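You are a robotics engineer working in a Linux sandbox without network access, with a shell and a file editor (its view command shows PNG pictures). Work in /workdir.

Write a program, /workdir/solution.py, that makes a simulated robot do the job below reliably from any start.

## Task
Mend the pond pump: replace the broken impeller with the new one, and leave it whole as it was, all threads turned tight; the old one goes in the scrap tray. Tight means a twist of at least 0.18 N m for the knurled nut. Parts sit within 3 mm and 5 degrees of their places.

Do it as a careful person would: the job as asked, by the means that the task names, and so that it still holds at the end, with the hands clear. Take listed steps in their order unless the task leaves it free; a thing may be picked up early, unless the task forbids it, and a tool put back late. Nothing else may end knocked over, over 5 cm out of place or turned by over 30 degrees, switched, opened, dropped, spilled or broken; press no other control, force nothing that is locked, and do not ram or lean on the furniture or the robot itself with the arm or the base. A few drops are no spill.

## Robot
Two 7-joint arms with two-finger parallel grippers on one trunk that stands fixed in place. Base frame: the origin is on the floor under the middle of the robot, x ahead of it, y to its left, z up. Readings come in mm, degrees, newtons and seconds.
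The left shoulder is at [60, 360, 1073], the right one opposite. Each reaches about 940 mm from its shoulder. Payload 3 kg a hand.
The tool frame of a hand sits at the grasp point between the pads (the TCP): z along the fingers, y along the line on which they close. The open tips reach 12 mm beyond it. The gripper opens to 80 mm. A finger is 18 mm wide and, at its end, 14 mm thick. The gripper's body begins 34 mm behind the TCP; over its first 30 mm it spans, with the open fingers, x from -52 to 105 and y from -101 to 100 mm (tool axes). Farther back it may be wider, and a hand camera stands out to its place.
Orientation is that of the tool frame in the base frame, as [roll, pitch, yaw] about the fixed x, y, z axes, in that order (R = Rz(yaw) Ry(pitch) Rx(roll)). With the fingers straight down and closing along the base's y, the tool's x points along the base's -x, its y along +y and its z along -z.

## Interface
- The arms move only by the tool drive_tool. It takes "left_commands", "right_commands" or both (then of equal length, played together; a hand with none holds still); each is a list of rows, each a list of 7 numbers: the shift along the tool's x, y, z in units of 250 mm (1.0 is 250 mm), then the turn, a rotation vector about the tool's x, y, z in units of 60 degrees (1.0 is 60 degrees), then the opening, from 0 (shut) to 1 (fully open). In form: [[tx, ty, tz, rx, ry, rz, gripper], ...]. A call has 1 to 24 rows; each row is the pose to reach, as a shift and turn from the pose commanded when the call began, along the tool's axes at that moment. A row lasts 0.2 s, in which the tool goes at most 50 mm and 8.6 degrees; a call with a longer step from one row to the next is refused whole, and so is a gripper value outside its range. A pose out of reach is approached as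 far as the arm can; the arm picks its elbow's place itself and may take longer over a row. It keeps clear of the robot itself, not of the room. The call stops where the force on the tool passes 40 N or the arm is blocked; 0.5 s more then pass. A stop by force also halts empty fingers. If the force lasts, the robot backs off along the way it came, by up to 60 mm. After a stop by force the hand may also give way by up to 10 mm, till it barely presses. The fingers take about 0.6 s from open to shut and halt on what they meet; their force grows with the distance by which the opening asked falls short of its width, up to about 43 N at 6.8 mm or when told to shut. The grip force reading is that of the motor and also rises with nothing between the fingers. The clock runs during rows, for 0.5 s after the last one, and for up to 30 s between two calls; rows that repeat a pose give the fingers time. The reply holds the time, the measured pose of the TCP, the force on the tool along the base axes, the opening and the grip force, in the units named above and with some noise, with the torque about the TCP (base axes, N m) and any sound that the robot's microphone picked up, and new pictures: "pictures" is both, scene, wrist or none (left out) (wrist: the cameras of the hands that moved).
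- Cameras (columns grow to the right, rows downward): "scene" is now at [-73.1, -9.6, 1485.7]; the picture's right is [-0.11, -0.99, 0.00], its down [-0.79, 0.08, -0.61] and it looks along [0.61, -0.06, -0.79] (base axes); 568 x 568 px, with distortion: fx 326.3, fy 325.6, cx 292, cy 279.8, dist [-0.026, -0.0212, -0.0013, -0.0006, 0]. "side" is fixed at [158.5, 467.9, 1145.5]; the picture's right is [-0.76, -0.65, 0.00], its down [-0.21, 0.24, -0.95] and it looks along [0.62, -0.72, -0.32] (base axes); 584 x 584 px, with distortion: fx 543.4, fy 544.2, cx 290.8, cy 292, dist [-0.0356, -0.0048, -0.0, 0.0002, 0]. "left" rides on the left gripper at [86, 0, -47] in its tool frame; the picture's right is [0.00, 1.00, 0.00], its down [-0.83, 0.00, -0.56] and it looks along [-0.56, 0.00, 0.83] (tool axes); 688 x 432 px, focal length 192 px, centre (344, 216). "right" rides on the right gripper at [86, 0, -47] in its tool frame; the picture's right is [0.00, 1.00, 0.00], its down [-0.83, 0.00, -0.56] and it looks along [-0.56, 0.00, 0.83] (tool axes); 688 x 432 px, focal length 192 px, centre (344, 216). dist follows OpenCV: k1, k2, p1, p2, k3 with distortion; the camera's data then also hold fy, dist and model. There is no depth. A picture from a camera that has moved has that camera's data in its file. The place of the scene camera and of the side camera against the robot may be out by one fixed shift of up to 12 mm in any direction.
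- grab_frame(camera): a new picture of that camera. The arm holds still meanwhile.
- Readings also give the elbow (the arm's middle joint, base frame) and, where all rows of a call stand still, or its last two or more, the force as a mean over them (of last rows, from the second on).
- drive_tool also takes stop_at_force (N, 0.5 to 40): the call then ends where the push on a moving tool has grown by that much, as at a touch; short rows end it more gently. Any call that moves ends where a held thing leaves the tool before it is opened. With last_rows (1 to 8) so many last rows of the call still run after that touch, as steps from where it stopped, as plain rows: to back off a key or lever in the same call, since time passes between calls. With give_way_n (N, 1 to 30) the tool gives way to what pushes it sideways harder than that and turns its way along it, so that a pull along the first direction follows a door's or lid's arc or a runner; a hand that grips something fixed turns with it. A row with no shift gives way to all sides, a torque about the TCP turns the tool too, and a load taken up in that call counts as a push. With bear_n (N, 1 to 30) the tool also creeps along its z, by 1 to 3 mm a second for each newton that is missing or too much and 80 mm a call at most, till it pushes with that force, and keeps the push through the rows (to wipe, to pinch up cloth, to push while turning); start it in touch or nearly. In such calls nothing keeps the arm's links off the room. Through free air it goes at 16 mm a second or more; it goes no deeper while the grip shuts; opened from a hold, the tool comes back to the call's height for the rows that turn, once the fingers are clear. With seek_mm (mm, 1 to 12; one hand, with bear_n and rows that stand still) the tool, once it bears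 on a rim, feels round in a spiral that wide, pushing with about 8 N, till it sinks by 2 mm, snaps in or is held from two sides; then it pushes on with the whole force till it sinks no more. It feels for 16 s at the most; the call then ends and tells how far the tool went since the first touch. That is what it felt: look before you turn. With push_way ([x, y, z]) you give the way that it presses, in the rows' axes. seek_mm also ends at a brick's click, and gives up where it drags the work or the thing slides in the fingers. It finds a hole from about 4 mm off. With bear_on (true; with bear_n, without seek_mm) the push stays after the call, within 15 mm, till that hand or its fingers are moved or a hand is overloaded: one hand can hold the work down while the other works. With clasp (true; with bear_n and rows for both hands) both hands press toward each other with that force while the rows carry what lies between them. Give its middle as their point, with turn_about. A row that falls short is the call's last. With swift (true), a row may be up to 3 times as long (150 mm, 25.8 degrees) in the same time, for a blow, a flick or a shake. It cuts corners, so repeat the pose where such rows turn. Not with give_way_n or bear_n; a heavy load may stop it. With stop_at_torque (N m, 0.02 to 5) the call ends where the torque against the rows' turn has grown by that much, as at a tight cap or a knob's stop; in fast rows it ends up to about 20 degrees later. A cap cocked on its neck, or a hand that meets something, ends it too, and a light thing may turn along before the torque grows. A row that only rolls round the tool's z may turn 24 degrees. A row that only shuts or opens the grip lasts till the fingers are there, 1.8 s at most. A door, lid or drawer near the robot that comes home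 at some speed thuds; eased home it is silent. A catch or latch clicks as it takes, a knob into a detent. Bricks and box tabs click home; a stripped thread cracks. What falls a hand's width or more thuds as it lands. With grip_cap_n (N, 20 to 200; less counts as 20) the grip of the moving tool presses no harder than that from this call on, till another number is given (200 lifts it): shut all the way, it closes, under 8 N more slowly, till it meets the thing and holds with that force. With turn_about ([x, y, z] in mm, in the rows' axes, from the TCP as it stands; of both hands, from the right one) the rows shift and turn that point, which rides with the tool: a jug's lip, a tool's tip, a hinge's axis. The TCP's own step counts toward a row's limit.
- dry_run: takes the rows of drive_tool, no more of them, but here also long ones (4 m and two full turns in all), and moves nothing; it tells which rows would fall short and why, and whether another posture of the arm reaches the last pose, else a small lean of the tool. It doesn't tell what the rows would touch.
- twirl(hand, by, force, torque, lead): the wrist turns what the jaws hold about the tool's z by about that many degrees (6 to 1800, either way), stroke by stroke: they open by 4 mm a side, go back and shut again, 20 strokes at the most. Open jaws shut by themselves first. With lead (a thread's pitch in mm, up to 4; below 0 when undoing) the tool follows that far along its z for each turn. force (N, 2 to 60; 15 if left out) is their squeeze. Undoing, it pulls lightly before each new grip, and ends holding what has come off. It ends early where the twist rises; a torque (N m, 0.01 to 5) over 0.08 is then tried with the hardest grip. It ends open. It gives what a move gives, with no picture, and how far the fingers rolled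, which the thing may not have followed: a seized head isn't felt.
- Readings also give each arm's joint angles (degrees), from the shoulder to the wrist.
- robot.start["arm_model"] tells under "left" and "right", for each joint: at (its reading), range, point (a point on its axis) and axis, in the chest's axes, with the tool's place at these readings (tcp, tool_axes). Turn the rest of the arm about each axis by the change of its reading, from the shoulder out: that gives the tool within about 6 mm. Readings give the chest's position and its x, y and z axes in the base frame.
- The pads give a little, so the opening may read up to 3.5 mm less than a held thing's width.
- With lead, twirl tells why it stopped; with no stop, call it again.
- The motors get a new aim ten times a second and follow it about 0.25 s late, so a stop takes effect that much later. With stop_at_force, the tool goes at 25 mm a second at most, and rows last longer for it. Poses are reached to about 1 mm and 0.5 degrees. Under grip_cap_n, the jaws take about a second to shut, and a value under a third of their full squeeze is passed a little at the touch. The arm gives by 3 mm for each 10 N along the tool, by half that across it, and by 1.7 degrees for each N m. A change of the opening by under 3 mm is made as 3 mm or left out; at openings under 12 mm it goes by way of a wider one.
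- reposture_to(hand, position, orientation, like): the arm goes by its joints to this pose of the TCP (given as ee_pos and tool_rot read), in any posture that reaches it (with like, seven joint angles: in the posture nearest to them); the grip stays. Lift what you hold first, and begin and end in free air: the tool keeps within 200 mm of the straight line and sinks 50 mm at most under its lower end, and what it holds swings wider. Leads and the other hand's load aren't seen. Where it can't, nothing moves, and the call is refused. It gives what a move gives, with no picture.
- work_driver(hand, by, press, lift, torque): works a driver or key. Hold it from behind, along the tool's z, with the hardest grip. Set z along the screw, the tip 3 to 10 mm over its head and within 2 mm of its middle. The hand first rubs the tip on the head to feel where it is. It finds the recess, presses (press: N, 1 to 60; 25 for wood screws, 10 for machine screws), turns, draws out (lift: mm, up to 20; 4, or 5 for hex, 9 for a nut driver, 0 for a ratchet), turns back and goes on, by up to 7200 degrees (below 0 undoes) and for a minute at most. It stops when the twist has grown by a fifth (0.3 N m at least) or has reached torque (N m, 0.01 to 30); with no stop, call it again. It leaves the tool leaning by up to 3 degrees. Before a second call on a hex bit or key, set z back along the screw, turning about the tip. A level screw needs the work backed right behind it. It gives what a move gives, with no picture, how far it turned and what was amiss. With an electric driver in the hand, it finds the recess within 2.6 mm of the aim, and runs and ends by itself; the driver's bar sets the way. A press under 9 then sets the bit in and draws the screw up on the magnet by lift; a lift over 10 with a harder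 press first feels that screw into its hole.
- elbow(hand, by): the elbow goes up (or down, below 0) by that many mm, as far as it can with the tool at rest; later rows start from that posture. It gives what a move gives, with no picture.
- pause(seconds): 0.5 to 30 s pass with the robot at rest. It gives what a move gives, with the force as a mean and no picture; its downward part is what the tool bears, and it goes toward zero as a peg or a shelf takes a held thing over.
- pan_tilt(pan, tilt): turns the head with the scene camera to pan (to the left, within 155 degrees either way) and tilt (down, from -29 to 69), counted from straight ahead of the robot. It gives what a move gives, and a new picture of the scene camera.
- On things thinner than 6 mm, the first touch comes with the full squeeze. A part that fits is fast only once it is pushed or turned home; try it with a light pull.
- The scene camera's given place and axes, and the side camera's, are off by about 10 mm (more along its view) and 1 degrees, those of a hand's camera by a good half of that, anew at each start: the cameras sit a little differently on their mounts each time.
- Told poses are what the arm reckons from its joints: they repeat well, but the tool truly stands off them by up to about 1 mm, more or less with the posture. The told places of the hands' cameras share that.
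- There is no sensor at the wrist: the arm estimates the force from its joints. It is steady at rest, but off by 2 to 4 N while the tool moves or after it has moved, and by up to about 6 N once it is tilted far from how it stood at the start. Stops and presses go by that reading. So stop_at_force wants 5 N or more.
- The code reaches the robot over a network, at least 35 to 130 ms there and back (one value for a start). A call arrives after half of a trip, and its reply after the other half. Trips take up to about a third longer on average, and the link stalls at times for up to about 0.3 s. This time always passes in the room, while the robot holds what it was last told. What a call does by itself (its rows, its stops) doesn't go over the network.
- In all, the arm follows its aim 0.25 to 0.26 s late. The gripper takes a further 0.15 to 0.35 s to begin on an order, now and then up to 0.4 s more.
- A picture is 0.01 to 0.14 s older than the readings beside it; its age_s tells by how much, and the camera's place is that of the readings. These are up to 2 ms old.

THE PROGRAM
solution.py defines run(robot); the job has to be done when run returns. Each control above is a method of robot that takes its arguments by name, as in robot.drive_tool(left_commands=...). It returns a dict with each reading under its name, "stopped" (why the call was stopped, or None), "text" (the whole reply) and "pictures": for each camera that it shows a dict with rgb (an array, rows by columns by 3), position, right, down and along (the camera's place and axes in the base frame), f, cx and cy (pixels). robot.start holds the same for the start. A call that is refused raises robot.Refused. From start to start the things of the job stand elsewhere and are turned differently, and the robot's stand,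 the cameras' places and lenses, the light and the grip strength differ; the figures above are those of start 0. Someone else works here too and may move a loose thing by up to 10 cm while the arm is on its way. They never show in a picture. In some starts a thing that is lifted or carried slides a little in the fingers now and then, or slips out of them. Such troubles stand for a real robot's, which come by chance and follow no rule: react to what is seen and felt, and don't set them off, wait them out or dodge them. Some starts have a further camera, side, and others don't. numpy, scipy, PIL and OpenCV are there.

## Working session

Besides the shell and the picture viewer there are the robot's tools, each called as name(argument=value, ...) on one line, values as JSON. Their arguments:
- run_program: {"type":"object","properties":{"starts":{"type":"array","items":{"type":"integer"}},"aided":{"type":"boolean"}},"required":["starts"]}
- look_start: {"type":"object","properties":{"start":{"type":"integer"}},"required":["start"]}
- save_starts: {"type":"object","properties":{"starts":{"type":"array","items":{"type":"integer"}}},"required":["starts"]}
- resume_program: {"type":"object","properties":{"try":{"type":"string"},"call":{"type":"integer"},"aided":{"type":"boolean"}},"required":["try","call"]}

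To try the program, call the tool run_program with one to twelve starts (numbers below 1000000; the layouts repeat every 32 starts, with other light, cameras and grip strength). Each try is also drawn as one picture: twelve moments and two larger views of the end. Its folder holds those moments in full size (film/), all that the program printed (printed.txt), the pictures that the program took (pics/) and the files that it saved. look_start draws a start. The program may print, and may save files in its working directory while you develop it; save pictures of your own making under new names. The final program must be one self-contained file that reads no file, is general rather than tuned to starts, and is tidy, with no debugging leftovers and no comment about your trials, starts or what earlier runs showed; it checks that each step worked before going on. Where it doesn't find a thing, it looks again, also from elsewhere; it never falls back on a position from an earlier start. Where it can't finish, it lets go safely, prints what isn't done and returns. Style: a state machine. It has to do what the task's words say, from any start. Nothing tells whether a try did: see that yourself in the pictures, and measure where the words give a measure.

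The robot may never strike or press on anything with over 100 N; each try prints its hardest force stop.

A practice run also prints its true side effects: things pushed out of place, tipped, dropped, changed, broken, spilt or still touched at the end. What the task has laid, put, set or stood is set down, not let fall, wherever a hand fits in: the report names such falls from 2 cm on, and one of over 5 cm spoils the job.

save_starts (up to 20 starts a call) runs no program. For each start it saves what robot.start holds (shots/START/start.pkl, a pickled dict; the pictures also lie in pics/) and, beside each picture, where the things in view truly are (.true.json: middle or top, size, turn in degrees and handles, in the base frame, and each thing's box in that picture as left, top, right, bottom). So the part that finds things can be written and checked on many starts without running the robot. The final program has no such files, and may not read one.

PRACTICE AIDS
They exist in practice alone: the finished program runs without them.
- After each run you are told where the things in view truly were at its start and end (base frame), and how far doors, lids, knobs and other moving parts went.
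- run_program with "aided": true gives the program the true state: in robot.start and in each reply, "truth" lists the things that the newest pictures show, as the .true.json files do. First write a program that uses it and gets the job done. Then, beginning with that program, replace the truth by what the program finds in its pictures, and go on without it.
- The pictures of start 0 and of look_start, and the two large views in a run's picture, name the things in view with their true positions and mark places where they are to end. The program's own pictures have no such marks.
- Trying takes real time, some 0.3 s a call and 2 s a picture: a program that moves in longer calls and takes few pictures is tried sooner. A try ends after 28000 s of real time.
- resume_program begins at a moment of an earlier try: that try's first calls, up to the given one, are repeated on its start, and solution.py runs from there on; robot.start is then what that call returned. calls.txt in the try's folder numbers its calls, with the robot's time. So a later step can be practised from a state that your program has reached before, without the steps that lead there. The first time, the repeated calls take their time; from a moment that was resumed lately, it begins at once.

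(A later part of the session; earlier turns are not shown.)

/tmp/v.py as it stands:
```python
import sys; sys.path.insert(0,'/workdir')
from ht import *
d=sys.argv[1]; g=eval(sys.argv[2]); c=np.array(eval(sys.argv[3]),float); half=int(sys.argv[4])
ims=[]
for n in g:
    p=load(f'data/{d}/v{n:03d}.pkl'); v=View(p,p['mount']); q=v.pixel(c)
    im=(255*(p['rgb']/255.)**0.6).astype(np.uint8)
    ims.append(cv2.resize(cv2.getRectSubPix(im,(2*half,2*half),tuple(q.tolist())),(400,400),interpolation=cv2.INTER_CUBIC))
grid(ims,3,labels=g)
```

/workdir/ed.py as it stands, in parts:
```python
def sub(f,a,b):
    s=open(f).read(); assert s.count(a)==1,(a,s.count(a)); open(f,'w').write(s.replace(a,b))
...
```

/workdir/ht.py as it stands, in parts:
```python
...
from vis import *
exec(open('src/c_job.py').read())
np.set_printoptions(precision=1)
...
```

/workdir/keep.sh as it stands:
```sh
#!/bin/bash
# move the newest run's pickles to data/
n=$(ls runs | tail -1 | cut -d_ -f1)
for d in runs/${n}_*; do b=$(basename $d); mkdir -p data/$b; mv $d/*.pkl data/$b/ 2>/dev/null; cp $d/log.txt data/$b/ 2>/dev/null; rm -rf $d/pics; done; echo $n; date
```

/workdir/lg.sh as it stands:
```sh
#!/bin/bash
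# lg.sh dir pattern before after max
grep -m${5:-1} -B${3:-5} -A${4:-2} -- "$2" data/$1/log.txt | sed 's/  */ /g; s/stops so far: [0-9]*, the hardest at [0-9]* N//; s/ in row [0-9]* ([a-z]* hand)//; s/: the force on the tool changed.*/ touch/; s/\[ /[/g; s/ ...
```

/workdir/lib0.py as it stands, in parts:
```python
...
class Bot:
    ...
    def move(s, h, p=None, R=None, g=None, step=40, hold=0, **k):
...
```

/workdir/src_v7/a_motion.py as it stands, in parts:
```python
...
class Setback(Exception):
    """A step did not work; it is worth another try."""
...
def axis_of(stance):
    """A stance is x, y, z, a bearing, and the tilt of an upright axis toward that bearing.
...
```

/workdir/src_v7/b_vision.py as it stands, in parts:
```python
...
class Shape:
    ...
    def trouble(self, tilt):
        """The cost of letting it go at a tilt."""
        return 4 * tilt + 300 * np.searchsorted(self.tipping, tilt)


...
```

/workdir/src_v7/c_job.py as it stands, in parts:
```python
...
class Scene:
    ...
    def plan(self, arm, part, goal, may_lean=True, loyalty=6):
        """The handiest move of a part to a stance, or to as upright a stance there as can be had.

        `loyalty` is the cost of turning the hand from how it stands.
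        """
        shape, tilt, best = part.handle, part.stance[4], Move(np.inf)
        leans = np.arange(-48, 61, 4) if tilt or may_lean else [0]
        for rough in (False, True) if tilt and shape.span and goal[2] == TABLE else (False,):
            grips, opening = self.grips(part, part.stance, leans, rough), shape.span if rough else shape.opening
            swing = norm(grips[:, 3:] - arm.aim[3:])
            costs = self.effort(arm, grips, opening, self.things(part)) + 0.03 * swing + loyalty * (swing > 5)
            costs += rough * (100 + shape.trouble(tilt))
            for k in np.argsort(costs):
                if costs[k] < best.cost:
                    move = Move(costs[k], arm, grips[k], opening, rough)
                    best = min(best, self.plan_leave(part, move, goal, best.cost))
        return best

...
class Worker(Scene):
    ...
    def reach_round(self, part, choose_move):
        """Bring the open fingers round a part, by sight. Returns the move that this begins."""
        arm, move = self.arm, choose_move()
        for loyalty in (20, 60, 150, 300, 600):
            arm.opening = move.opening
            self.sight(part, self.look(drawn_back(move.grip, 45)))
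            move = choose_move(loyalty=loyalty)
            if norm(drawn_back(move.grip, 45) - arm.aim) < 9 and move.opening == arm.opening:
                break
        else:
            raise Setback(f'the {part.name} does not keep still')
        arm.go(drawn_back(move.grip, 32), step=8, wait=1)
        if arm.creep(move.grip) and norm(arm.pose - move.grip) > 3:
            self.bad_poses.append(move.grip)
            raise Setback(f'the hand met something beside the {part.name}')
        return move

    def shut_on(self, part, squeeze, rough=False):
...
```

run_program(starts=[3021,3022,3023,3024,3025,3026,3027,3028,3029,3030,3031,3032], aided=true)

```text
start 3021: the program ran to its end; ended at 1232 s after 537 calls; force stops 0; side effects: none; picture: runs/036_start3021/film.png
truly, at the start (base frame, mm): pump housing middle [726.0, 91.0, 783.0], turned -80.0 degrees; new impeller middle [707.0, 270.0, 774.0], turned -64.0 degrees; pump cover middle [710.0, 95.0, 826.0], turned -80.0 degrees; knurled nut middle [749.0, 128.0, 824.0], turned -80.0 degrees; knurled nut middle [662.0, 112.0, 824.0], turned -80.0 degrees; strainer cage middle [710.0, 95.0, 840.0], turned -80.0 degrees; scrap tray top [849.0, -148.0, 744.0], turned -93.0 degrees; scrap tray middle [849.0, -148.0, 755.0], turned -93.0 degrees
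truly, at the end (base frame, mm): pump housing middle [725.0, 92.0, 783.0], turned -80.0 degrees; new impeller middle [709.0, 96.0, 796.0], turned -53.0 degrees; pump cover middle [709.0, 97.0, 826.0], turned -81.0 degrees; knurled nut middle [748.0, 129.0, 824.0], turned 110.0 degrees; knurled nut middle [661.0, 114.0, 824.0], turned -35.0 degrees; strainer cage middle [709.0, 97.0, 840.0], turned -80.0 degrees; broken impeller middle [844.0, -148.0, 765.0], turned -67.0 degrees; scrap tray top [849.0, -148.0, 744.0], turned -93.0 degrees
Trying to put the broken impeller in the tray: the broken impeller slipped out of the fingers.
Trying to seat the new impeller: the new impeller slipped out of the fingers.
Trying to turn the nuts tight: the knurled nut slipped out of the fingers.
The pump is mended.

start 3022: the program ran to its end; ended at 871 s after 329 calls; force stops 0; side effects: pond impeller on the floor; picture: runs/036_start3022/film.png
truly, at the start (base frame, mm): pump housing middle [749.0, 79.0, 783.0], turned -110.0 degrees; new impeller middle [762.0, 409.0, 774.0], turned 128.0 degrees; pump cover middle [738.0, 91.0, 826.0], turned -110.0 degrees; knurled nut middle [706.0, 130.0, 824.0], turned -110.0 degrees; strainer cage middle [738.0, 91.0, 840.0], turned -110.0 degrees; scrap tray top [849.0, -157.0, 744.0], turned -91.0 degrees
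truly, at the end (base frame, mm): pump housing middle [749.0, 81.0, 783.0], turned -111.0 degrees; new impeller middle [519.0, 472.0, 23.0], turned -105.0 degrees; pump cover middle [758.0, 291.0, 756.0], turned -110.0 degrees; knurled nut middle [649.0, 293.0, 748.0], turned -116.0 degrees; knurled nut middle [747.0, 484.0, 748.0], turned 133.0 degrees; knurled nut middle [691.0, 388.0, 748.0], turned -134.0 degrees; strainer cage middle [747.0, 612.0, 777.0], turned -114.0 degrees; broken impeller middle [849.0, -154.0, 765.0], turned -98.0 degrees; scrap tray top [849.0, -157.0, 744.0], turned -91.0 degrees
Trying to put the broken impeller in the tray: the broken impeller slipped out of the fingers.
Trying to seat the new impeller: the new impeller is not where it was.
Trying to seat the new impeller: the new impeller slipped out of the fingers.
Trying to seat the new impeller: the new impeller is not to be found.
Trying to seat the new impeller: the new impeller is not to be found.
Trying to seat the new impeller: the new impeller is not to be found.
Trying to seat the new impeller: the new impeller is not to be found.
Trying to seat the new impeller: the new impeller is not to be found.
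Trying to seat the new impeller: the new impeller is not to be found.
Not done: seat the new impeller; seat the cover; turn the nuts tight; slide the pump back to its place; press the cage on

start 3023: the program ran to its end; ended at 1359 s after 587 calls; force stops 0; side effects: none; picture: runs/036_start3023/film.png
truly, at the start (base frame, mm): pump housing middle [693.0, 142.0, 783.0], turned -79.0 degrees; new impeller middle [659.0, 451.0, 774.0], turned 4.0 degrees; pump cover middle [677.0, 146.0, 826.0], turned -79.0 degrees; knurled nut middle [715.0, 180.0, 824.0], turned -79.0 degrees; knurled nut middle [629.0, 163.0, 824.0], turned -79.0 degrees; strainer cage middle [677.0, 146.0, 840.0], turned -79.0 degrees; scrap tray top [768.0, -196.0, 744.0], turned -88.0 degrees; parts board middle [636.0, 373.0, 753.0], turned -62.0 degrees; scrap tray middle [768.0, -196.0, 755.0], turned -88.0 degrees
truly, at the end (base frame, mm): pump housing middle [691.0, 143.0, 783.0], turned -80.0 degrees; new impeller middle [675.0, 147.0, 796.0], turned -146.0 degrees; pump cover middle [675.0, 146.0, 826.0], turned -80.0 degrees; knurled nut middle [684.0, 97.0, 824.0], turned -159.0 degrees; knurled nut middle [714.0, 180.0, 824.0], turned 135.0 degrees; knurled nut middle [627.0, 164.0, 824.0], turned -110.0 degrees; strainer cage middle [675.0, 147.0, 840.0], turned -79.0 degrees; broken impeller middle [773.0, -196.0, 778.0], turned -77.0 degrees; scrap tray top [768.0, -196.0, 744.0], turned -88.0 degrees; parts board middle [636.0, 373.0, 753.0], turned -62.0 degrees
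Trying to put the broken impeller in the tray: the broken impeller slipped out of the fingers.
Trying to seat the new impeller: the new impeller slipped out of the fingers.
Trying to turn the nuts tight: the knurled nut slipped out of the fingers.
The pump is mended.

start 3024: the program ran to its end; ended at 1223 s after 538 calls; force stops 0; side effects: none; picture: runs/036_start3024/film.png
truly, at the start (base frame, mm): pump housing middle [692.0, -55.0, 783.0], turned -85.0 degrees; new impeller middle [712.0, 239.0, 774.0], turned 176.0 degrees; pump cover middle [677.0, -50.0, 826.0], turned -85.0 degrees; knurled nut middle [719.0, -20.0, 824.0], turned -85.0 degrees; knurled nut middle [631.0, -29.0, 824.0], turned -85.0 degrees; strainer cage middle [677.0, -50.0, 840.0], turned -85.0 degrees; scrap tray top [724.0, -320.0, 744.0], turned -99.0 degrees; parts board middle [805.0, 204.0, 753.0], turned -99.0 degrees; scrap tray middle [724.0, -320.0, 755.0], turned -99.0 degrees
truly, at the end (base frame, mm): pump housing middle [692.0, -55.0, 783.0], turned -84.0 degrees; new impeller middle [678.0, -49.0, 796.0], turned 176.0 degrees; pump cover middle [677.0, -50.0, 826.0], turned -84.0 degrees; knurled nut middle [719.0, -20.0, 824.0], turned 140.0 degrees; knurled nut middle [631.0, -28.0, 824.0], turned 64.0 degrees; strainer cage middle [677.0, -49.0, 840.0], turned -84.0 degrees; broken impeller middle [730.0, -323.0, 765.0], turned -98.0 degrees; scrap tray top [724.0, -320.0, 744.0], turned -99.0 degrees
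Trying to put the broken impeller in the tray: the broken impeller slipped out of the fingers.
Trying to turn the nuts tight: the knurled nut slipped out of the fingers.
Trying to turn the nuts tight: the knurled nut slipped out of the fingers.
The pump is mended.

start 3025: the program ran to its end; ended at 1287 s after 570 calls; force stops 0; side effects: none; picture: runs/036_start3025/film.png
truly, at the start (base frame, mm): pump housing middle [805.0, 81.0, 783.0], turned -84.0 degrees; new impeller middle [687.0, 324.0, 774.0], turned -143.0 degrees; pump cover middle [790.0, 87.0, 826.0], turned -84.0 degrees; knurled nut middle [830.0, 117.0, 824.0], turned -84.0 degrees; knurled nut middle [743.0, 107.0, 824.0], turned -84.0 degrees; strainer cage middle [789.0, 87.0, 840.0], turned -84.0 degrees; scrap tray top [820.0, -185.0, 744.0], turned -89.0 degrees; scrap tray middle [820.0, -185.0, 755.0], turned -89.0 degrees
truly, at the end (base frame, mm): pump housing middle [805.0, 82.0, 783.0], turned -83.0 degrees; new impeller middle [790.0, 87.0, 796.0], turned -175.0 degrees; pump cover middle [790.0, 87.0, 826.0], turned -84.0 degrees; knurled nut middle [831.0, 117.0, 824.0], turned 158.0 degrees; knurled nut middle [743.0, 107.0, 824.0], turned -107.0 degrees; strainer cage middle [790.0, 87.0, 840.0], turned -83.0 degrees; broken impeller middle [824.0, -187.0, 778.0], turned -83.0 degrees; scrap tray top [820.0, -185.0, 744.0], turned -89.0 degrees
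Trying to undo the nuts: the knurled nut slipped out of the fingers.
Trying to undo the nuts: the hand met something beside the knurled nut.
Trying to put the broken impeller in the tray: the broken impeller slipped out of the fingers.
Trying to seat the new impeller: the new impeller slipped out of the fingers.
The pump is mended.

start 3026: the program ran to its end; ended at 1334 s after 589 calls; force stops 0; side effects: none; picture: runs/036_start3026/film.png
truly, at the start (base frame, mm): pump housing middle [778.0, 31.0, 783.0], turned -74.0 degrees; new impeller middle [714.0, 220.0, 774.0], turned 118.0 degrees; pump cover middle [763.0, 34.0, 826.0], turned -74.0 degrees; knurled nut middle [798.0, 70.0, 824.0], turned -74.0 degrees; knurled nut middle [713.0, 46.0, 824.0], turned -74.0 degrees; strainer cage middle [762.0, 34.0, 840.0], turned -74.0 degrees; scrap tray top [763.0, -221.0, 744.0], turned -100.0 degrees; parts board middle [776.0, 224.0, 753.0], turned -76.0 degrees; scrap tray middle [763.0, -221.0, 755.0], turned -100.0 degrees
truly, at the end (base frame, mm): pump housing middle [775.0, 32.0, 783.0], turned -74.0 degrees; new impeller middle [759.0, 34.0, 796.0], turned 125.0 degrees; pump cover middle [760.0, 34.0, 826.0], turned -74.0 degrees; knurled nut middle [794.0, 71.0, 824.0], turned 70.0 degrees; knurled nut middle [710.0, 47.0, 824.0], turned -126.0 degrees; strainer cage middle [759.0, 34.0, 840.0], turned -74.0 degrees; broken impeller middle [746.0, -197.0, 778.0], turned -80.0 degrees; scrap tray top [763.0, -221.0, 744.0], turned -100.0 degrees
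Trying to undo the nuts: the knurled nut slipped out of the fingers.
Trying to undo the nuts: the knurled nut slipped out of the fingers.
Trying to put the broken impeller in the tray: the broken impeller slipped out of the fingers.
Trying to turn the nuts tight: the knurled nut slipped out of the fingers.
The pump is mended.

start 3027: the program ran to its end; ended at 1212 s after 556 calls; force stops 0; side effects: none; picture: runs/036_start3027/film.png
truly, at the start (base frame, mm): pump housing middle [775.0, 31.0, 783.0], turned -140.0 degrees; new impeller middle [745.0, 251.0, 774.0], turned -117.0 degrees; pump cover middle [771.0, 46.0, 826.0], turned -140.0 degrees; knurled nut middle [732.0, 13.0, 824.0], turned -140.0 degrees; knurled nut middle [762.0, 97.0, 824.0], turned -140.0 degrees; strainer cage middle [771.0, 46.0, 840.0], turned -140.0 degrees; scrap tray top [841.0, -180.0, 744.0], turned -96.0 degrees; scrap tray middle [841.0, -180.0, 755.0], turned -96.0 degrees
truly, at the end (base frame, mm): pump housing middle [775.0, 31.0, 783.0], turned -140.0 degrees; new impeller middle [771.0, 47.0, 796.0], turned -116.0 degrees; pump cover middle [771.0, 47.0, 826.0], turned -140.0 degrees; knurled nut middle [732.0, 14.0, 824.0], turned -149.0 degrees; knurled nut middle [761.0, 97.0, 824.0], turned 154.0 degrees; strainer cage middle [771.0, 47.0, 840.0], turned -140.0 degrees; broken impeller middle [844.0, -177.0, 769.0], turned 75.0 degrees; scrap tray top [841.0, -180.0, 744.0], turned -96.0 degrees
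Trying to put the broken impeller in the tray: the broken impeller slipped out of the fingers.
Trying to turn the nuts tight: the knurled nut slipped out of the fingers.
Trying to turn the nuts tight: the knurled nut slipped out of the fingers.
The pump is mended.

start 3028: the program ran to its end; ended at 891 s after 320 calls; force stops 0; side effects: none; picture: runs/036_start3028/film.png
truly, at the start (base frame, mm): pump housing middle [791.0, 48.0, 783.0], turned -158.0 degrees; new impeller middle [836.0, 355.0, 774.0], turned 127.0 degrees; pump cover middle [792.0, 64.0, 826.0], turned -158.0 degrees; knurled nut middle [745.0, 44.0, 824.0], turned -158.0 degrees; knurled nut middle [799.0, 114.0, 824.0], turned -158.0 degrees; strainer cage middle [792.0, 64.0, 840.0], turned -158.0 degrees; scrap tray top [799.0, -260.0, 744.0], turned -89.0 degrees; parts board middle [786.0, 270.0, 753.0], turned -89.0 degrees; scrap tray middle [799.0, -260.0, 755.0], turned -89.0 degrees
truly, at the end (base frame, mm): pump housing middle [720.0, 77.0, 783.0], turned -157.0 degrees; new impeller middle [901.0, 318.0, 765.0], turned 107.0 degrees; pump cover middle [666.0, 291.0, 756.0], turned -157.0 degrees; knurled nut middle [587.0, 195.0, 748.0], turned -164.0 degrees; knurled nut middle [786.0, 190.0, 751.0], turned 111.0 degrees; knurled nut middle [596.0, -21.0, 748.0], turned -159.0 degrees; strainer cage middle [674.0, 468.0, 777.0], turned -164.0 degrees; broken impeller middle [804.0, -260.0, 765.0], turned -128.0 degrees; scrap tray top [799.0, -260.0, 744.0], turned -89.0 degrees
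Trying to take the cage off: the strainer cage slipped out of the fingers.
Trying to undo the nuts: the knurled nut slipped out of the fingers.
Trying to put the broken impeller in the tray: the broken impeller is not where it was.
Trying to seat the new impeller: the new impeller slipped out of the fingers.
Trying to seat the new impeller: the hand met something beside the new impeller.
Trying to seat the new impeller: the new impeller is not where it was.
Trying to seat the new impeller: the hand met something beside the new impeller.
Trying to seat the new impeller: the new impeller is not where it was.
Trying to seat the new impeller: the hand met something beside the new impeller.
Trying to seat the new impeller: the new impeller is not where it was.
Trying to seat the new impeller: the hand met something beside the new impeller.
Not done: seat the new impeller; seat the cover; turn the nuts tight; slide the pump back to its place; press the cage on

start 3029: the program ran to its end; ended at 1337 s after 585 calls; force stops 0; side effects: none; picture: runs/036_start3029/film.png
truly, at the start (base frame, mm): pump housing middle [725.0, 217.0, 783.0], turned -46.0 degrees; new impeller middle [553.0, 486.0, 765.0], turned -120.0 degrees; pump cover middle [710.0, 212.0, 826.0], turned -46.0 degrees; knurled nut middle [660.0, 200.0, 824.0], turned -46.0 degrees; strainer cage middle [710.0, 212.0, 840.0], turned -46.0 degrees; scrap tray top [829.0, -29.0, 744.0], turned -78.0 degrees; parts board middle [661.0, 515.0, 753.0], turned -71.0 degrees
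truly, at the end (base frame, mm): pump housing middle [724.0, 217.0, 783.0], turned -47.0 degrees; new impeller middle [709.0, 212.0, 796.0], turned -50.0 degrees; pump cover middle [710.0, 212.0, 826.0], turned -47.0 degrees; knurled nut middle [659.0, 201.0, 824.0], turned -83.0 degrees; strainer cage middle [709.0, 212.0, 840.0], turned -45.0 degrees; broken impeller middle [833.0, -30.0, 778.0], turned -46.0 degrees; scrap tray top [829.0, -29.0, 744.0], turned -78.0 degrees
Trying to seat the cover: the pump cover slipped out of the fingers.
Trying to turn the nuts tight: the knurled nut slipped out of the fingers.
Trying to press the cage on: the strainer cage slipped out of the fingers.
The pump is mended.

start 3030: the program ran to its end; ended at 1512 s after 604 calls; force stops 0; side effects: none; picture: runs/036_start3030/film.png
truly, at the start (base frame, mm): pump housing middle [809.0, -64.0, 783.0], turned -124.0 degrees; new impeller middle [902.0, 203.0, 786.0], turned 58.0 degrees; pump cover middle [800.0, -50.0, 826.0], turned -124.0 degrees; knurled nut middle [772.0, -92.0, 824.0], turned -124.0 degrees; knurled nut middle [778.0, -4.0, 824.0], turned -124.0 degrees; strainer cage middle [800.0, -50.0, 840.0], turned -124.0 degrees; scrap tray top [814.0, -280.0, 744.0], turned -94.0 degrees; scrap tray middle [814.0, -280.0, 755.0], turned -94.0 degrees; parts board middle [883.0, 241.0, 753.0], turned -109.0 degrees
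truly, at the end (base frame, mm): pump housing middle [809.0, -63.0, 783.0], turned -123.0 degrees; new impeller middle [801.0, -49.0, 796.0], turned 83.0 degrees; pump cover middle [801.0, -49.0, 826.0], turned -123.0 degrees; knurled nut middle [778.0, -3.0, 824.0], turned -144.0 degrees; strainer cage middle [801.0, -49.0, 840.0], turned -28.0 degrees; broken impeller middle [818.0, -282.0, 778.0], turned -118.0 degrees; scrap tray top [814.0, -280.0, 744.0], turned -94.0 degrees
Trying to undo the nuts: the knurled nut slipped out of the fingers.
Trying to undo the nuts: the knurled nut is not where it was.
Trying to seat the new impeller: the new impeller slipped out of the fingers.
Trying to press the cage on: the strainer cage slipped out of the fingers.
The pump is mended.

start 3031: the program ran to its end; ended at 1192 s after 531 calls; force stops 1, the hardest at 40 N; side effects: none; picture: runs/036_start3031/film.png
truly, at the start (base frame, mm): pump housing middle [765.0, 193.0, 783.0], turned -72.0 degrees; new impeller middle [590.0, 468.0, 774.0], turned -4.0 degrees; pump cover middle [749.0, 195.0, 826.0], turned -72.0 degrees; knurled nut middle [783.0, 233.0, 824.0], turned -72.0 degrees; knurled nut middle [699.0, 206.0, 824.0], turned -72.0 degrees; strainer cage middle [749.0, 195.0, 840.0], turned -72.0 degrees; scrap tray top [808.0, -57.0, 744.0], turned -77.0 degrees; scrap tray middle [808.0, -57.0, 755.0], turned -77.0 degrees
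truly, at the end (base frame, mm): pump housing middle [765.0, 194.0, 783.0], turned -71.0 degrees; new impeller middle [749.0, 195.0, 796.0], turned -33.0 degrees; pump cover middle [749.0, 195.0, 826.0], turned -71.0 degrees; knurled nut middle [782.0, 234.0, 824.0], turned 128.0 degrees; knurled nut middle [699.0, 206.0, 824.0], turned -93.0 degrees; strainer cage middle [749.0, 195.0, 840.0], turned -72.0 degrees; broken impeller middle [782.0, -34.0, 778.0], turned -72.0 degrees; scrap tray top [808.0, -57.0, 744.0], turned -77.0 degrees
Trying to put the broken impeller in the tray: the broken impeller slipped out of the fingers.
Trying to seat the new impeller: the new impeller slipped out of the fingers.
Trying to turn the nuts tight: the knurled nut slipped out of the fingers.
The pump is mended.

start 3032: the program ran to its end; ended at 1202 s after 546 calls; force stops 0; side effects: none; picture: runs/036_start3032/film.png
truly, at the start (base frame, mm): pump housing middle [673.0, -83.0, 783.0], turned -63.0 degrees; new impeller middle [905.0, 136.0, 774.0], turned -86.0 degrees; pump cover middle [657.0, -83.0, 826.0], turned -63.0 degrees; knurled nut middle [685.0, -41.0, 824.0], turned -63.0 degrees; knurled nut middle [606.0, -80.0, 824.0], turned -63.0 degrees; strainer cage middle [657.0, -83.0, 840.0], turned -63.0 degrees; scrap tray top [716.0, -386.0, 744.0], turned -102.0 degrees; scrap tray middle [716.0, -386.0, 755.0], turned -102.0 degrees; parts board middle [825.0, 133.0, 753.0], turned -102.0 degrees
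truly, at the end (base frame, mm): pump housing middle [672.0, -84.0, 783.0], turned -63.0 degrees; new impeller middle [656.0, -84.0, 796.0], turned -92.0 degrees; pump cover middle [657.0, -84.0, 826.0], turned -63.0 degrees; knurled nut middle [684.0, -41.0, 824.0], turned -118.0 degrees; knurled nut middle [605.0, -81.0, 824.0], turned 130.0 degrees; strainer cage middle [656.0, -84.0, 840.0], turned -63.0 degrees; broken impeller middle [717.0, -388.0, 765.0], turned -6.0 degrees; scrap tray top [716.0, -386.0, 744.0], turned -102.0 degrees
Trying to put the broken impeller in the tray: the broken impeller slipped out of the fingers.
Trying to seat the new impeller: the new impeller slipped out of the fingers.
Trying to turn the nuts tight: the knurled nut slipped out of the fingers.
The pump is mended.
```

```bash
cd /workdir && ./keep.sh; cp final_v6.py solution.py; W=200 ./lg.sh 036_start3028 "INJECT drop new" 8 50 | grep -v "= find"
```

```text
036
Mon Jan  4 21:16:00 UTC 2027
 = sight new impeller table [836.6 356.1 740 0 0.]
 = plan_move new impeller cost 43 grip [836.6 356.1 804 -135 0.] leave [721.5 94.2 826 -135 0.] stance [721.5 94.2 762 0 0.]
247 693s l new_in.install.pick.reach_round [836.8 355.8 835.9 -135 -0.1] F [0.6 2.1 2.6] T 0.08 g 33.9
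248 695s l new_in.install.pick.reach_round.creep [836.7 355.9 803.7 -135 -0.1] F [0 2.4 1.3] T 0.11 g 33.9
249 696s l new_in.install.pick.shut_on.jaws [836.8 355.9 803.7 -135 -0.1] F [0.2 2.4 1.2] T 0.12 g 13.2
250 698s l new_in.install.bring_over.travel [807.5 290.6 849.7 -135 -0.2] F [0.8 1.4 1.7] T 0.11 g 13.2
251 699s l new_in.install.bring_over.travel [798.5 268.8 849.8 -135 -0.2] F [0.1 1.9 0.] T 0.03 g 23.4
INJECT drop new impeller [798.5 268.8 849.8 -135 -0.2]
!! Trying to seat the new impeller: the new impeller slipped out of the fingers.
252 700s l free_hand.jaws [798.5 268.7 849.8 -135 0.2] F [-0.2 1.7 -0.2] T 0.03 g 31.2
253 702s l free_hand [798.4 269.1 884.7 -135 0.2] F [0 3.2 1.3] T -0.07 g 31.2
254 704s l tidy_up.locate.scan.look_round.look.travel [798.4 269 909.2 -57.1 0.2] F [-0.6 1.8 1.5] T -0.08 g 79.8
 pic 57 new impeller [864, 313, 766] y109 t117
255 706s l tidy_up.locate.scan.look_round.look.travel [798.4 268.5 909.7 43.1 -0.2] F [0.2 3.1 -0.3] T -0.09 g 79.8
 pic 58 
 = hunt blue 0.99[837 301.8 783.2 21.9 121.4] 0.99[836.7 302 783.5 21.6 121.5] 0.99[836.6 302 783.5 21.7 121.4]
256 713s l tidy_up.locate.examine.scan.look_round.look.travel [844.7 321.2 872.7 72 -0.1] F [0.6 1.1 2.] T 0.07 g 79.8 cpu 4.9
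 pic 59 
257 715s l tidy_up.locate.examine.scan.look_round.look.travel [845.1 320.8 873 -47.8 0.1] F [0.6 3.2 1.8] T 0.04 g 79.8
 pic 60 
258 718s l tidy_up.locate.examine.scan.look_round.look.travel [844.9 321.5 873 -167.6 0.3] F [0.5 1.2 0.1] T -0.03 g 79.8
 pic 61 
 = hunt blue 0.86[836.9 301.1 783 24.2 119.1] 0.84[836.8 301.3 782.9 23.1 118.8] 0.84[836.8 301.3 783 23.1 119.]
 = examine new impeller True table [836.9 301.1 783 24.2 119.1]
 = locate new impeller table [836.9 301.1 783 24.2 119.1]
===== new_in after call 258
 = plan_move new impeller cost 885 grip [884.1 322.3 759.7 -155.8 20.] leave [646.9 -122.2 755.4 -125.8 20.] stance [616.6 -164.1 778.7 54.2 119.1]
259 730s l new_in.install.set_aside.pick.reach_round.look.travel [869.7 315.7 811.1 -156 20.1] F [0.1 2.5 1.] T 0.02 g 33.6 cpu 11.0
260 732s l new_in.install.set_aside.pick.reach_round.look.travel.creep [870 316.3 801.8 -156 20.1] F [1.1 3.1 1.2] T 0.03 g 33.6
261 732s l new_in.install.set_aside.pick.reach_round.look.travel [870 316.2 802 -156 20.1] F [1.8 2.8 1.5] T 0.02 g 33.6
 pic 62 
 = sight new impeller table [835.6 301.6 783 23.6 119.1]
 = plan_move new impeller cost 879 grip [883 322.2 759.7 -156.4 20.] leave [647.1 -122.3 755.4 -126.4 20.] stance [616.4 -163.9 778.7 53.6 119.1]
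262 734s l new_in.install.set_aside.pick.reach_round [873 317.7 789.5 -156.6 20.1] F [1.7 2.3 2.] T 0.02 g 33.6
263 735s l new_in.install.set_aside.pick.reach_round.creep [875.3 318.5 788.7 -156.5 20.4] F [0.4 3 2.2] T -0.05 g 33.9 stopped touch
264 736s l new_in.install.set_aside.pick.reach_round.creep [875.4 318.6 787.9 -156.6 20.] F [2.2 3.8 2.7] T -0.11 g 33.9 stopped touch
!! Trying to seat the new impeller: the hand met something beside the new impeller.
265 738s l free_hand.jaws [873.8 318.5 786.5 -156.6 20.] F [2.6 2.5 1.8] T -0.06 g 41.7
266 739s l free_hand [862.5 313.4 820.4 -156.6 20.] F [2.4 3.2 1.8] T -0.22 g 41.7
===== new_in after call 266
 = plan_move new impeller cost 964 grip [861.6 313.6 758.5 -6.4 -8.] leave [624.9 -156.5 754.1 23.6 -8.] stance [608.4 -179.9 778.7 53.6 119.1]
267 744s l new_in.install.set_aside.pick.reach_round.look.travel [843.5 314.5 864.2 -27.2 0.] F [0.5 1.7 -0.7] T 0.07 g 79.8 cpu 2.6
268 746s l new_in.install.set_aside.pick.reach_round.look.travel [853.3 314 814.2 -6.4 -7.7] F [2.1 2 2.] T 0.1 g 79.8
269 747s l new_in.install.set_aside.pick.reach_round.look.travel.creep [854.3 314 802.9 -6.3 -7.9] F [1.1 3.6 2.] T 0.12 g 79.8
270 748s l new_in.install.set_aside.pick.reach_round.look.travel [854 314 802.2 -6.3 -7.9] F [0.5 3.4 1.6] T 0.14 g 79.8
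 pic 63 new impeller [870, 316, 765] y107 t128
!! Trying to seat the new impeller: the new impeller is not where it was.
271 749s l free_hand.jaws [854.1 313.9 802.3 -6.4 -7.9] F [0.3 3.4 1.7] T 0.12 g 79.8
```

```bash
cd /workdir && W=200 ./lg.sh 036_start3022 "INJECT drop new" 14 6 | grep -v "= find"; echo; grep -n "hardest" data/036_start3031/log.txt | head -2 | cut -c1-300; W=220 ./lg.sh 036_start3031 "hardest" 10 6
```

```text
 = hunt blue 0.81[699.7 475.4 751.1 313.6 70.3] 0.80[699.7 475.4 751.1 313.5 70.3] 0.76[699.7 475.3 751.1 313.6 70.3]
 = examine new impeller True table [699.7 475.4 749.8 -46.4 70.3]
 = locate new impeller table [699.7 475.4 749.8 -46.4 70.3]
===== new_in after call 247
 = plan_move new impeller cost 80 grip [739.9 433.1 770.8 -46.4 36.] leave [674 -100 802 -46.4 -34.3] stance [674 -100 740 -46.4 0.]
248 656s l new_in.install.set_aside.pick.reach_round.look.travel [757.9 413.8 806.5 -46.6 35.9] F [2.7 -0.7 0.2] T 0.21 g 34.3 cpu 12.3
 pic 57 
 = sight new impeller table [699.3 475 749.8 -46 70.3]
 = plan_move new impeller cost 70 grip [739.9 433 770.8 -46 36.] leave [674 -100 802 -46 -34.3] stance [674 -100 740 -46 0.]
249 658s l new_in.install.set_aside.pick.reach_round [752.9 419.6 797.5 -46.1 35.8] F [1.6 -0.4 -0.4] T 0.24 g 34.3
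250 660s l new_in.install.set_aside.pick.reach_round.creep [739.9 433.3 771.6 -46.1 35.8] F [-0.3 1.1 0.4] T 0.21 g 34.3
251 661s l new_in.install.set_aside.pick.shut_on.jaws [739.9 433.3 771.6 -46.1 35.8] F [-0.4 1 0.5] T 0.19 g 13.3
252 663s l new_in.install.set_aside.put.bring_over.travel [727.8 336.7 844 -45.8 23.3] F [1.5 1.1 -0.3] T 0.27 g 13.3
253 664s l new_in.install.set_aside.put.bring_over.travel [724.6 311.9 843.5 -45.8 20.2] F [1.6 -0.1 -1.1] T 0.15 g 23.1
INJECT drop new impeller [724.6 311.9 843.5 -45.8 20.2]
!! Trying to seat the new impeller: the new impeller slipped out of the fingers.
254 666s l free_hand.jaws [724.6 311.9 843.5 -45.8 20.2] F [1.7 -0.2 -1.1] T 0.15 g 31.2 heard: thud, thud
255 667s l free_hand [733.2 303.1 876.5 -45.8 20.2] F [0 -0.2 -1.3] T 0.06 g 31.2
256 668s l tidy_up.locate.scan.look_round.look.travel [725 312.1 915.9 -54.2 0.1] F [0.9 -2.3 0.5] T -0.07 g 79.6
 pic 58 new impeller [519, 472, 23] y-105 t70; pump cover [758, 291, 756] y-110 t0
257 671s l tidy_up.locate.scan.look_round.look.travel [725.2 312.1 915.8 45.7 -0.1] F [0.6 0.4 -0.2] T 0.08 g 79.6

452:251 633s l new_in.check_seat.feel_top.feel_down.rise._play [749.3 195.8 841.8  22.4  -0.1] F [-0.5 -0.2  0.2] T 0.1 g 0.7 stops so far: 1, the hardest at 40 N stopped in row 9 (left hand): the force on the tool passed its limit at 40 N (the readings are from after the stop); the commanded
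454:252 634s l new_in.check_seat.rise._play [748.5 196.  856.5  22.4  -0.1] F [ 0.4 -0.6 -0.2] T 0.13 g 0.0 stops so far: 1, the hardest at 40 N
241 612s l new_in.install.pick.reach_round.creep [537.2 547.9 803.2 22.1 -0.1] F [0.6 0 0.7] T 0.17 g 33.9
242 614s l new_in.install.pick.shut_on.jaws [537.2 548 803.3 22.4 -0.1] F [0.6 0.4 0.8] T 0.23 g 13.3
243 618s l new_in.install.bring_over.travel [749.5 195.8 885.2 22.4 0.] F [-0.3 0.5 -0.3] T 0.15 g 13.3
244 620s l new_in.install [748.6 195.6 877.4 22.4 0.] F [-0.2 -0.2 -0.4] T 0.14 g 13.3
245 625s l new_in.install.feel_down.rise [748.6 195.8 830.1 22.4 0.] F [-0.7 -0.2 0.6] T 0.15 g 13.3
246 627s l new_in.install.feel_down.rise [748.8 195.6 825 22.4 0.] F [-0.3 -0.4 0.3] T 0.14 g 13.3 stopped touch
247 628s l new_in.install.let_go.jaws [748.8 195.6 825 22.4 0.] F [0 -0.4 0.7] T 0.14 g 34.3
248 629s l new_in.install.let_go [748.5 195.9 856.6 22.4 0.] F [0.4 0.5 -0.1] T 0.06 g 34.3
249 630s l new_in.check_seat.feel_top.jaws [748.7 195.8 857.1 22.4 0.] F [0.4 0.4 0.] T 0.02 g 0.0
250 631s l new_in.check_seat.feel_top [748.4 195.7 853.5 22.4 0.] F [0.1 0.5 1.2] T 0.14 g 0.0
251 633s l new_in.check_seat.feel_top.feel_down.rise [749.3 195.8 841.8 22.4 -0.1] F [-0.5 -0.2 0.2] T 0.1 g 0.7  stopped: the force on the tool passed its limit at 40 N (the readings are from after the stop); the comman
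 = feel_top new impeller -0.2
252 634s l new_in.check_seat.rise [748.5 196 856.5 22.4 -0.1] F [0.4 -0.6 -0.2] T 0.13 g 0.0 
===== cover_on after call 252
253 637s l cover_on.install.measure_pump.look_at_pump.look_round.look.travel [748.1 195.3 884.4 61.8 0.3] F [1.1 -0.5 0.1] T 0.25 g 80.1 
 pic 54 new impeller [749, 195, 796] y-34 t0
254 640s l cover_on.install.measure_pump.look_at_pump.look_round.look.travel [748.2 195.9 885 -58.3 0.3] F [0.5 0.4 1.2] T 0.13 g 80.1 
```

```bash
cd /workdir && W=200 ./lg.sh 036_start3028 "^271 " 0 110 | grep -v "= find\|look_round\|^ pic [0-9]* $"; python3 /tmp/v.py 036_start3028 "[59,60,61,62,63,64]" "[864,313,766]" 110
```

```text
271 749s l free_hand.jaws [854.1 313.9 802.3 -6.4 -7.9] F [0.3 3.4 1.7] T 0.12 g 79.8
272 750s l free_hand [848.7 314.3 837.2 -6.3 -7.9] F [1 1.1 0.4] T -0.07 g 79.8
 = hunt blue 0.99[846 306.7 786.9 21 130.4] 0.99[846 306.7 787.1 21.1 130.6] 0.98[846.1 306.8 787.3 21.1 131.1]
 = hunt blue 0.92[845.5 305.7 787.2 22.8 129.] 0.92[845.5 305.7 787.2 22.8 128.9] 0.91[845.6 305.7 787.1 22.8 129.1]
 = examine new impeller True table [845.5 305.7 787.6 22.8 129.]
 = locate new impeller table [845.5 305.7 787.6 22.8 129.]
===== new_in after call 277
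 = plan_move new impeller cost 1041 grip [887.6 323.4 755.4 22.8 -20.] leave [645.7 -124.6 755.4 52.8 -20.] stance [618 -161 787.6 52.8 129.]
278 780s l new_in.install.set_aside.pick.reach_round.look.travel [844.8 323.5 876.8 23.1 -0.1] F [1.4 1.5 0.6] T -0.17 g 34.5 cpu 11.4
279 782s l new_in.install.set_aside.pick.reach_round.look.travel [873.4 317.8 808.3 22.9 -19.9] F [0.5 1.7 -0.1] T 0.05 g 34.5
280 783s l new_in.install.set_aside.pick.reach_round.look.travel.creep [873.5 317.6 797.3 22.9 -19.9] F [1.4 1.2 2.2] T 0.0 g 34.5
281 784s l new_in.install.set_aside.pick.reach_round.look.travel [873.6 317.6 797.6 22.9 -19.9] F [1.4 1.1 2.2] T 0.0 g 34.5
 = sight new impeller table [842.7 304.4 787.6 23.3 129.]
 = plan_move new impeller cost 1028 grip [884.7 322.4 755.4 23.3 -20.] leave [645.5 -124.5 755.4 53.3 -20.] stance [618.2 -161.2 787.6 53.3 129.]
282 785s l new_in.install.set_aside.pick.reach_round [875.1 318.1 787.3 22.9 -20.] F [-1.2 2.3 5.4] T 0.03 g 34.5
283 786s l new_in.install.set_aside.pick.reach_round.creep [878.1 317.9 786.7 22.9 -20.4] F [-0.1 2.9 4.8] T -0.11 g 34.5 stopped touch
284 788s l new_in.install.set_aside.pick.reach_round.creep [880 318.2 786.3 22.9 -20.5] F [1.5 1.3 4.7] T 0.01 g 34.5 stopped touch
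!! Trying to seat the new impeller: the hand met something beside the new impeller.
285 789s l free_hand.jaws [878.9 318.4 785.1 22.9 -20.4] F [0 0.8 2.3] T -0.04 g 42.6
286 790s l free_hand [867.5 313.6 818 22.9 -20.5] F [1 3.3 1.1] T -0.14 g 42.6
===== new_in after call 286
 = plan_move new impeller cost 1056 grip [865.1 315 754.6 -186.7 12.] leave [624.3 -156.7 754.6 -156.7 12.] stance [610.2 -177.2 787.6 53.3 129.]
287 796s l new_in.install.set_aside.pick.reach_round.look.travel [843.8 315.1 864.5 -117.1 -0.1] F [-0.2 2.2 0.7] T -0.02 g 79.5 cpu 2.6
288 798s l new_in.install.set_aside.pick.reach_round.look.travel [854.2 316 803.2 -186.6 11.6] F [-0.5 5.8 -0.1] T -0.18 g 79.5
289 799s l new_in.install.set_aside.pick.reach_round.look.travel.creep [854.4 316.1 797.1 -186.6 11.7] F [-0.5 4.4 -0.4] T -0.13 g 79.5
290 800s l new_in.install.set_aside.pick.reach_round.look.travel [854.5 316.2 797.4 -186.6 11.7] F [-0.7 4.5 -0.4] T -0.14 g 79.5
 pic 70 new impeller [878, 317, 765] y107 t128
!! Trying to seat the new impeller: the new impeller is not where it was.
291 801s l free_hand.jaws [854.4 316.2 797.4 -186.6 11.7] F [-0.6 4.6 -0.4] T -0.13 g 79.5
292 802s l free_hand [847.2 317.4 831.4 -186.5 11.7] F [-0.7 1.8 2.] T -0.07 g 79.5
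 = hunt blue 0.95[854.4 308.1 786.8 20.3 130.3] 0.95[854.4 308.1 787 20.8 130.4] 0.95[854.4 308.3 787.3 20.7 130.8]
 = hunt blue 0.94[853.8 307 787.1 22.7 129.1] 0.93[853.8 307.1 787.3 22.6 129.2] 0.93[853.8 307.1 787.2 22.6 129.2]
 = examine new impeller True table [853.8 307 787.7 22.7 129.1]
 = locate new impeller table [853.8 307 787.7 22.7 129.1]
===== new_in after call 297
 = plan_move new impeller cost 1097 grip [895.3 324.4 755.6 -157.3 24.] leave [645.3 -125.2 755.6 -127.3 24.] stance [618 -161 787.7 52.7 129.1]
298 832s l new_in.install.set_aside.pick.reach_round.look.travel [878.1 317.3 796.7 -157.6 23.6] F [2.1 2.4 3.] T -0.07 g 34.2 cpu 11.1
 = sight new impeller table [854.2 307 787.7 23.1 129.1]
 = plan_move new impeller cost 1090 grip [895.5 324.6 755.6 -156.9 24.] leave [645.2 -125.1 755.6 -126.9 24.] stance [618.2 -161.1 787.7 53.1 129.1]
299 834s l new_in.install.set_aside.pick.reach_round [883.6 318.8 787 -157.1 23.8] F [1.2 3.6 6.6] T -0.1 g 34.2
300 835s l new_in.install.set_aside.pick.reach_round.creep [887.5 319.4 786.4 -157.1 24.2] F [0 1.6 2.8] T -0.09 g 34.2 stopped touch
301 836s l new_in.install.set_aside.pick.reach_round.creep [889.2 320 785.5 -157 24.2] F [0.8 1.5 3.8] T -0.08 g 34.2 stopped touch
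!! Trying to seat the new impeller: the hand met something beside the new impeller.
302 838s l free_hand.jaws [888.1 319.8 784.4 -157 24.2] F [2.4 2.8 1.1] T -0.1 g 42.3
303 839s l free_hand [874.1 314.4 817 -157 24.3] F [0.8 2.9 1.5] T -0.16 g 42.3
===== new_in after call 303
 = plan_move new impeller cost 1140 grip [876.2 320.2 755.6 -51.9 -24.] leave [622.6 -154.6 755.6 -21.9 -24.] stance [610.2 -177.1 787.7 53.1 129.1]
304 845s l new_in.install.set_aside.pick.reach_round.look.travel [863 335.4 812.4 -51.8 -23.9] F [1.8 1.2 1.4] T 0.07 g 80.1 cpu 2.2
305 846s l new_in.install.set_aside.pick.reach_round.look.travel.creep [863.9 334.4 796.2 -51.9 -23.9] F [0.3 2.9 2.1] T -0.05 g 80.1
306 847s l new_in.install.set_aside.pick.reach_round.look.travel [863.9 334.4 796.3 -51.9 -23.9] F [0.3 3.2 2.4] T -0.05 g 80.1
 pic 77 new impeller [888, 318, 765] y106 t128
!! Trying to seat the new impeller: the new impeller is not where it was.
307 848s l free_hand.jaws [863.8 334.4 796.2 -51.9 -23.9] F [0.4 3.1 2.3] T -0.06 g 80.1
308 849s l free_hand [854.2 345.9 828.5 -51.9 -24.] F [-1 2.6 0.4] T -0.15 g 80.1
 = hunt blue 0.94[864 309.7 787.1 20.5 130.2] 0.94[864.1 309.7 787.3 20.4 130.6] 0.94[864.1 309.6 787 20.5 130.2]
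```

View /workdir/pics/m.png

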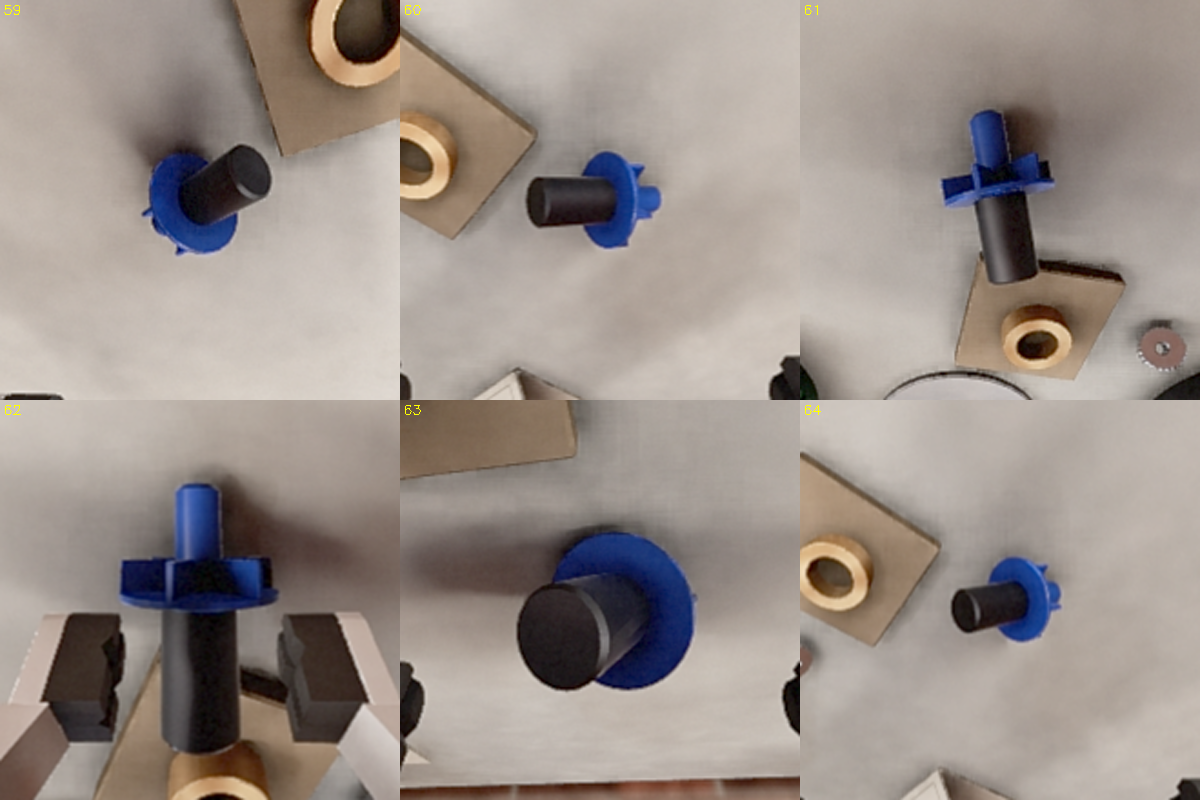

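```bash
cd /workdir && python3 - <<'E'
from ed import *
c='src/c_job.py'
sub(c,"""            costs += rough * (100 + shape.trouble(tilt))
""","""            if rough:
                costs += 100 + shape.trouble(tilt)
            elif opening < 2 * (shape.radius - shape.aside):   # the fingers cannot come past its body
                costs[axis_of(grips) @ axis_of(part.stance) < -0.25] = np.inf
""")
sub(c,"""            self.bad_poses.append(move.grip)
            raise Setback(f'the hand met""","""            self.bad_poses.append(move.grip)
            if part.where == 'table':
                part.where = 'lost'
            raise Setback(f'the hand met""")
E
python3 mkres.py 036_start3028 61 NEW_IN COVER_ON
```

```text
(no output)
```

resume_program(try="036_start3028", call=258, aided=true)

```text
start 3028: the program ran to its end; ended at 874 s after 54 calls; force stops 0; side effects: none; picture: runs/037_start3028/film.png
truly, at the start (base frame, mm): pump housing middle [791.0, 48.0, 783.0], turned -158.0 degrees; new impeller middle [836.0, 355.0, 774.0], turned 127.0 degrees; pump cover middle [792.0, 64.0, 826.0], turned -158.0 degrees; knurled nut middle [745.0, 44.0, 824.0], turned -158.0 degrees; knurled nut middle [799.0, 114.0, 824.0], turned -158.0 degrees; strainer cage middle [792.0, 64.0, 840.0], turned -158.0 degrees; scrap tray top [799.0, -260.0, 744.0], turned -89.0 degrees; parts board middle [786.0, 270.0, 753.0], turned -89.0 degrees; scrap tray middle [799.0, -260.0, 755.0], turned -89.0 degrees
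truly, at the end (base frame, mm): pump housing middle [720.0, 77.0, 783.0], turned -157.0 degrees; new impeller middle [721.0, 94.0, 796.0], turned 146.0 degrees; pump cover middle [666.0, 291.0, 756.0], turned -157.0 degrees; knurled nut middle [587.0, 195.0, 748.0], turned -164.0 degrees; knurled nut middle [786.0, 190.0, 751.0], turned 111.0 degrees; knurled nut middle [596.0, -21.0, 748.0], turned -159.0 degrees; strainer cage middle [674.0, 468.0, 777.0], turned -164.0 degrees; broken impeller middle [804.0, -260.0, 765.0], turned -128.0 degrees; scrap tray top [799.0, -260.0, 744.0], turned -89.0 degrees
Trying to seat the new impeller: the left hand did not get through.
Not done: seat the cover; turn the nuts tight; slide the pump back to its place; press the cage on
```

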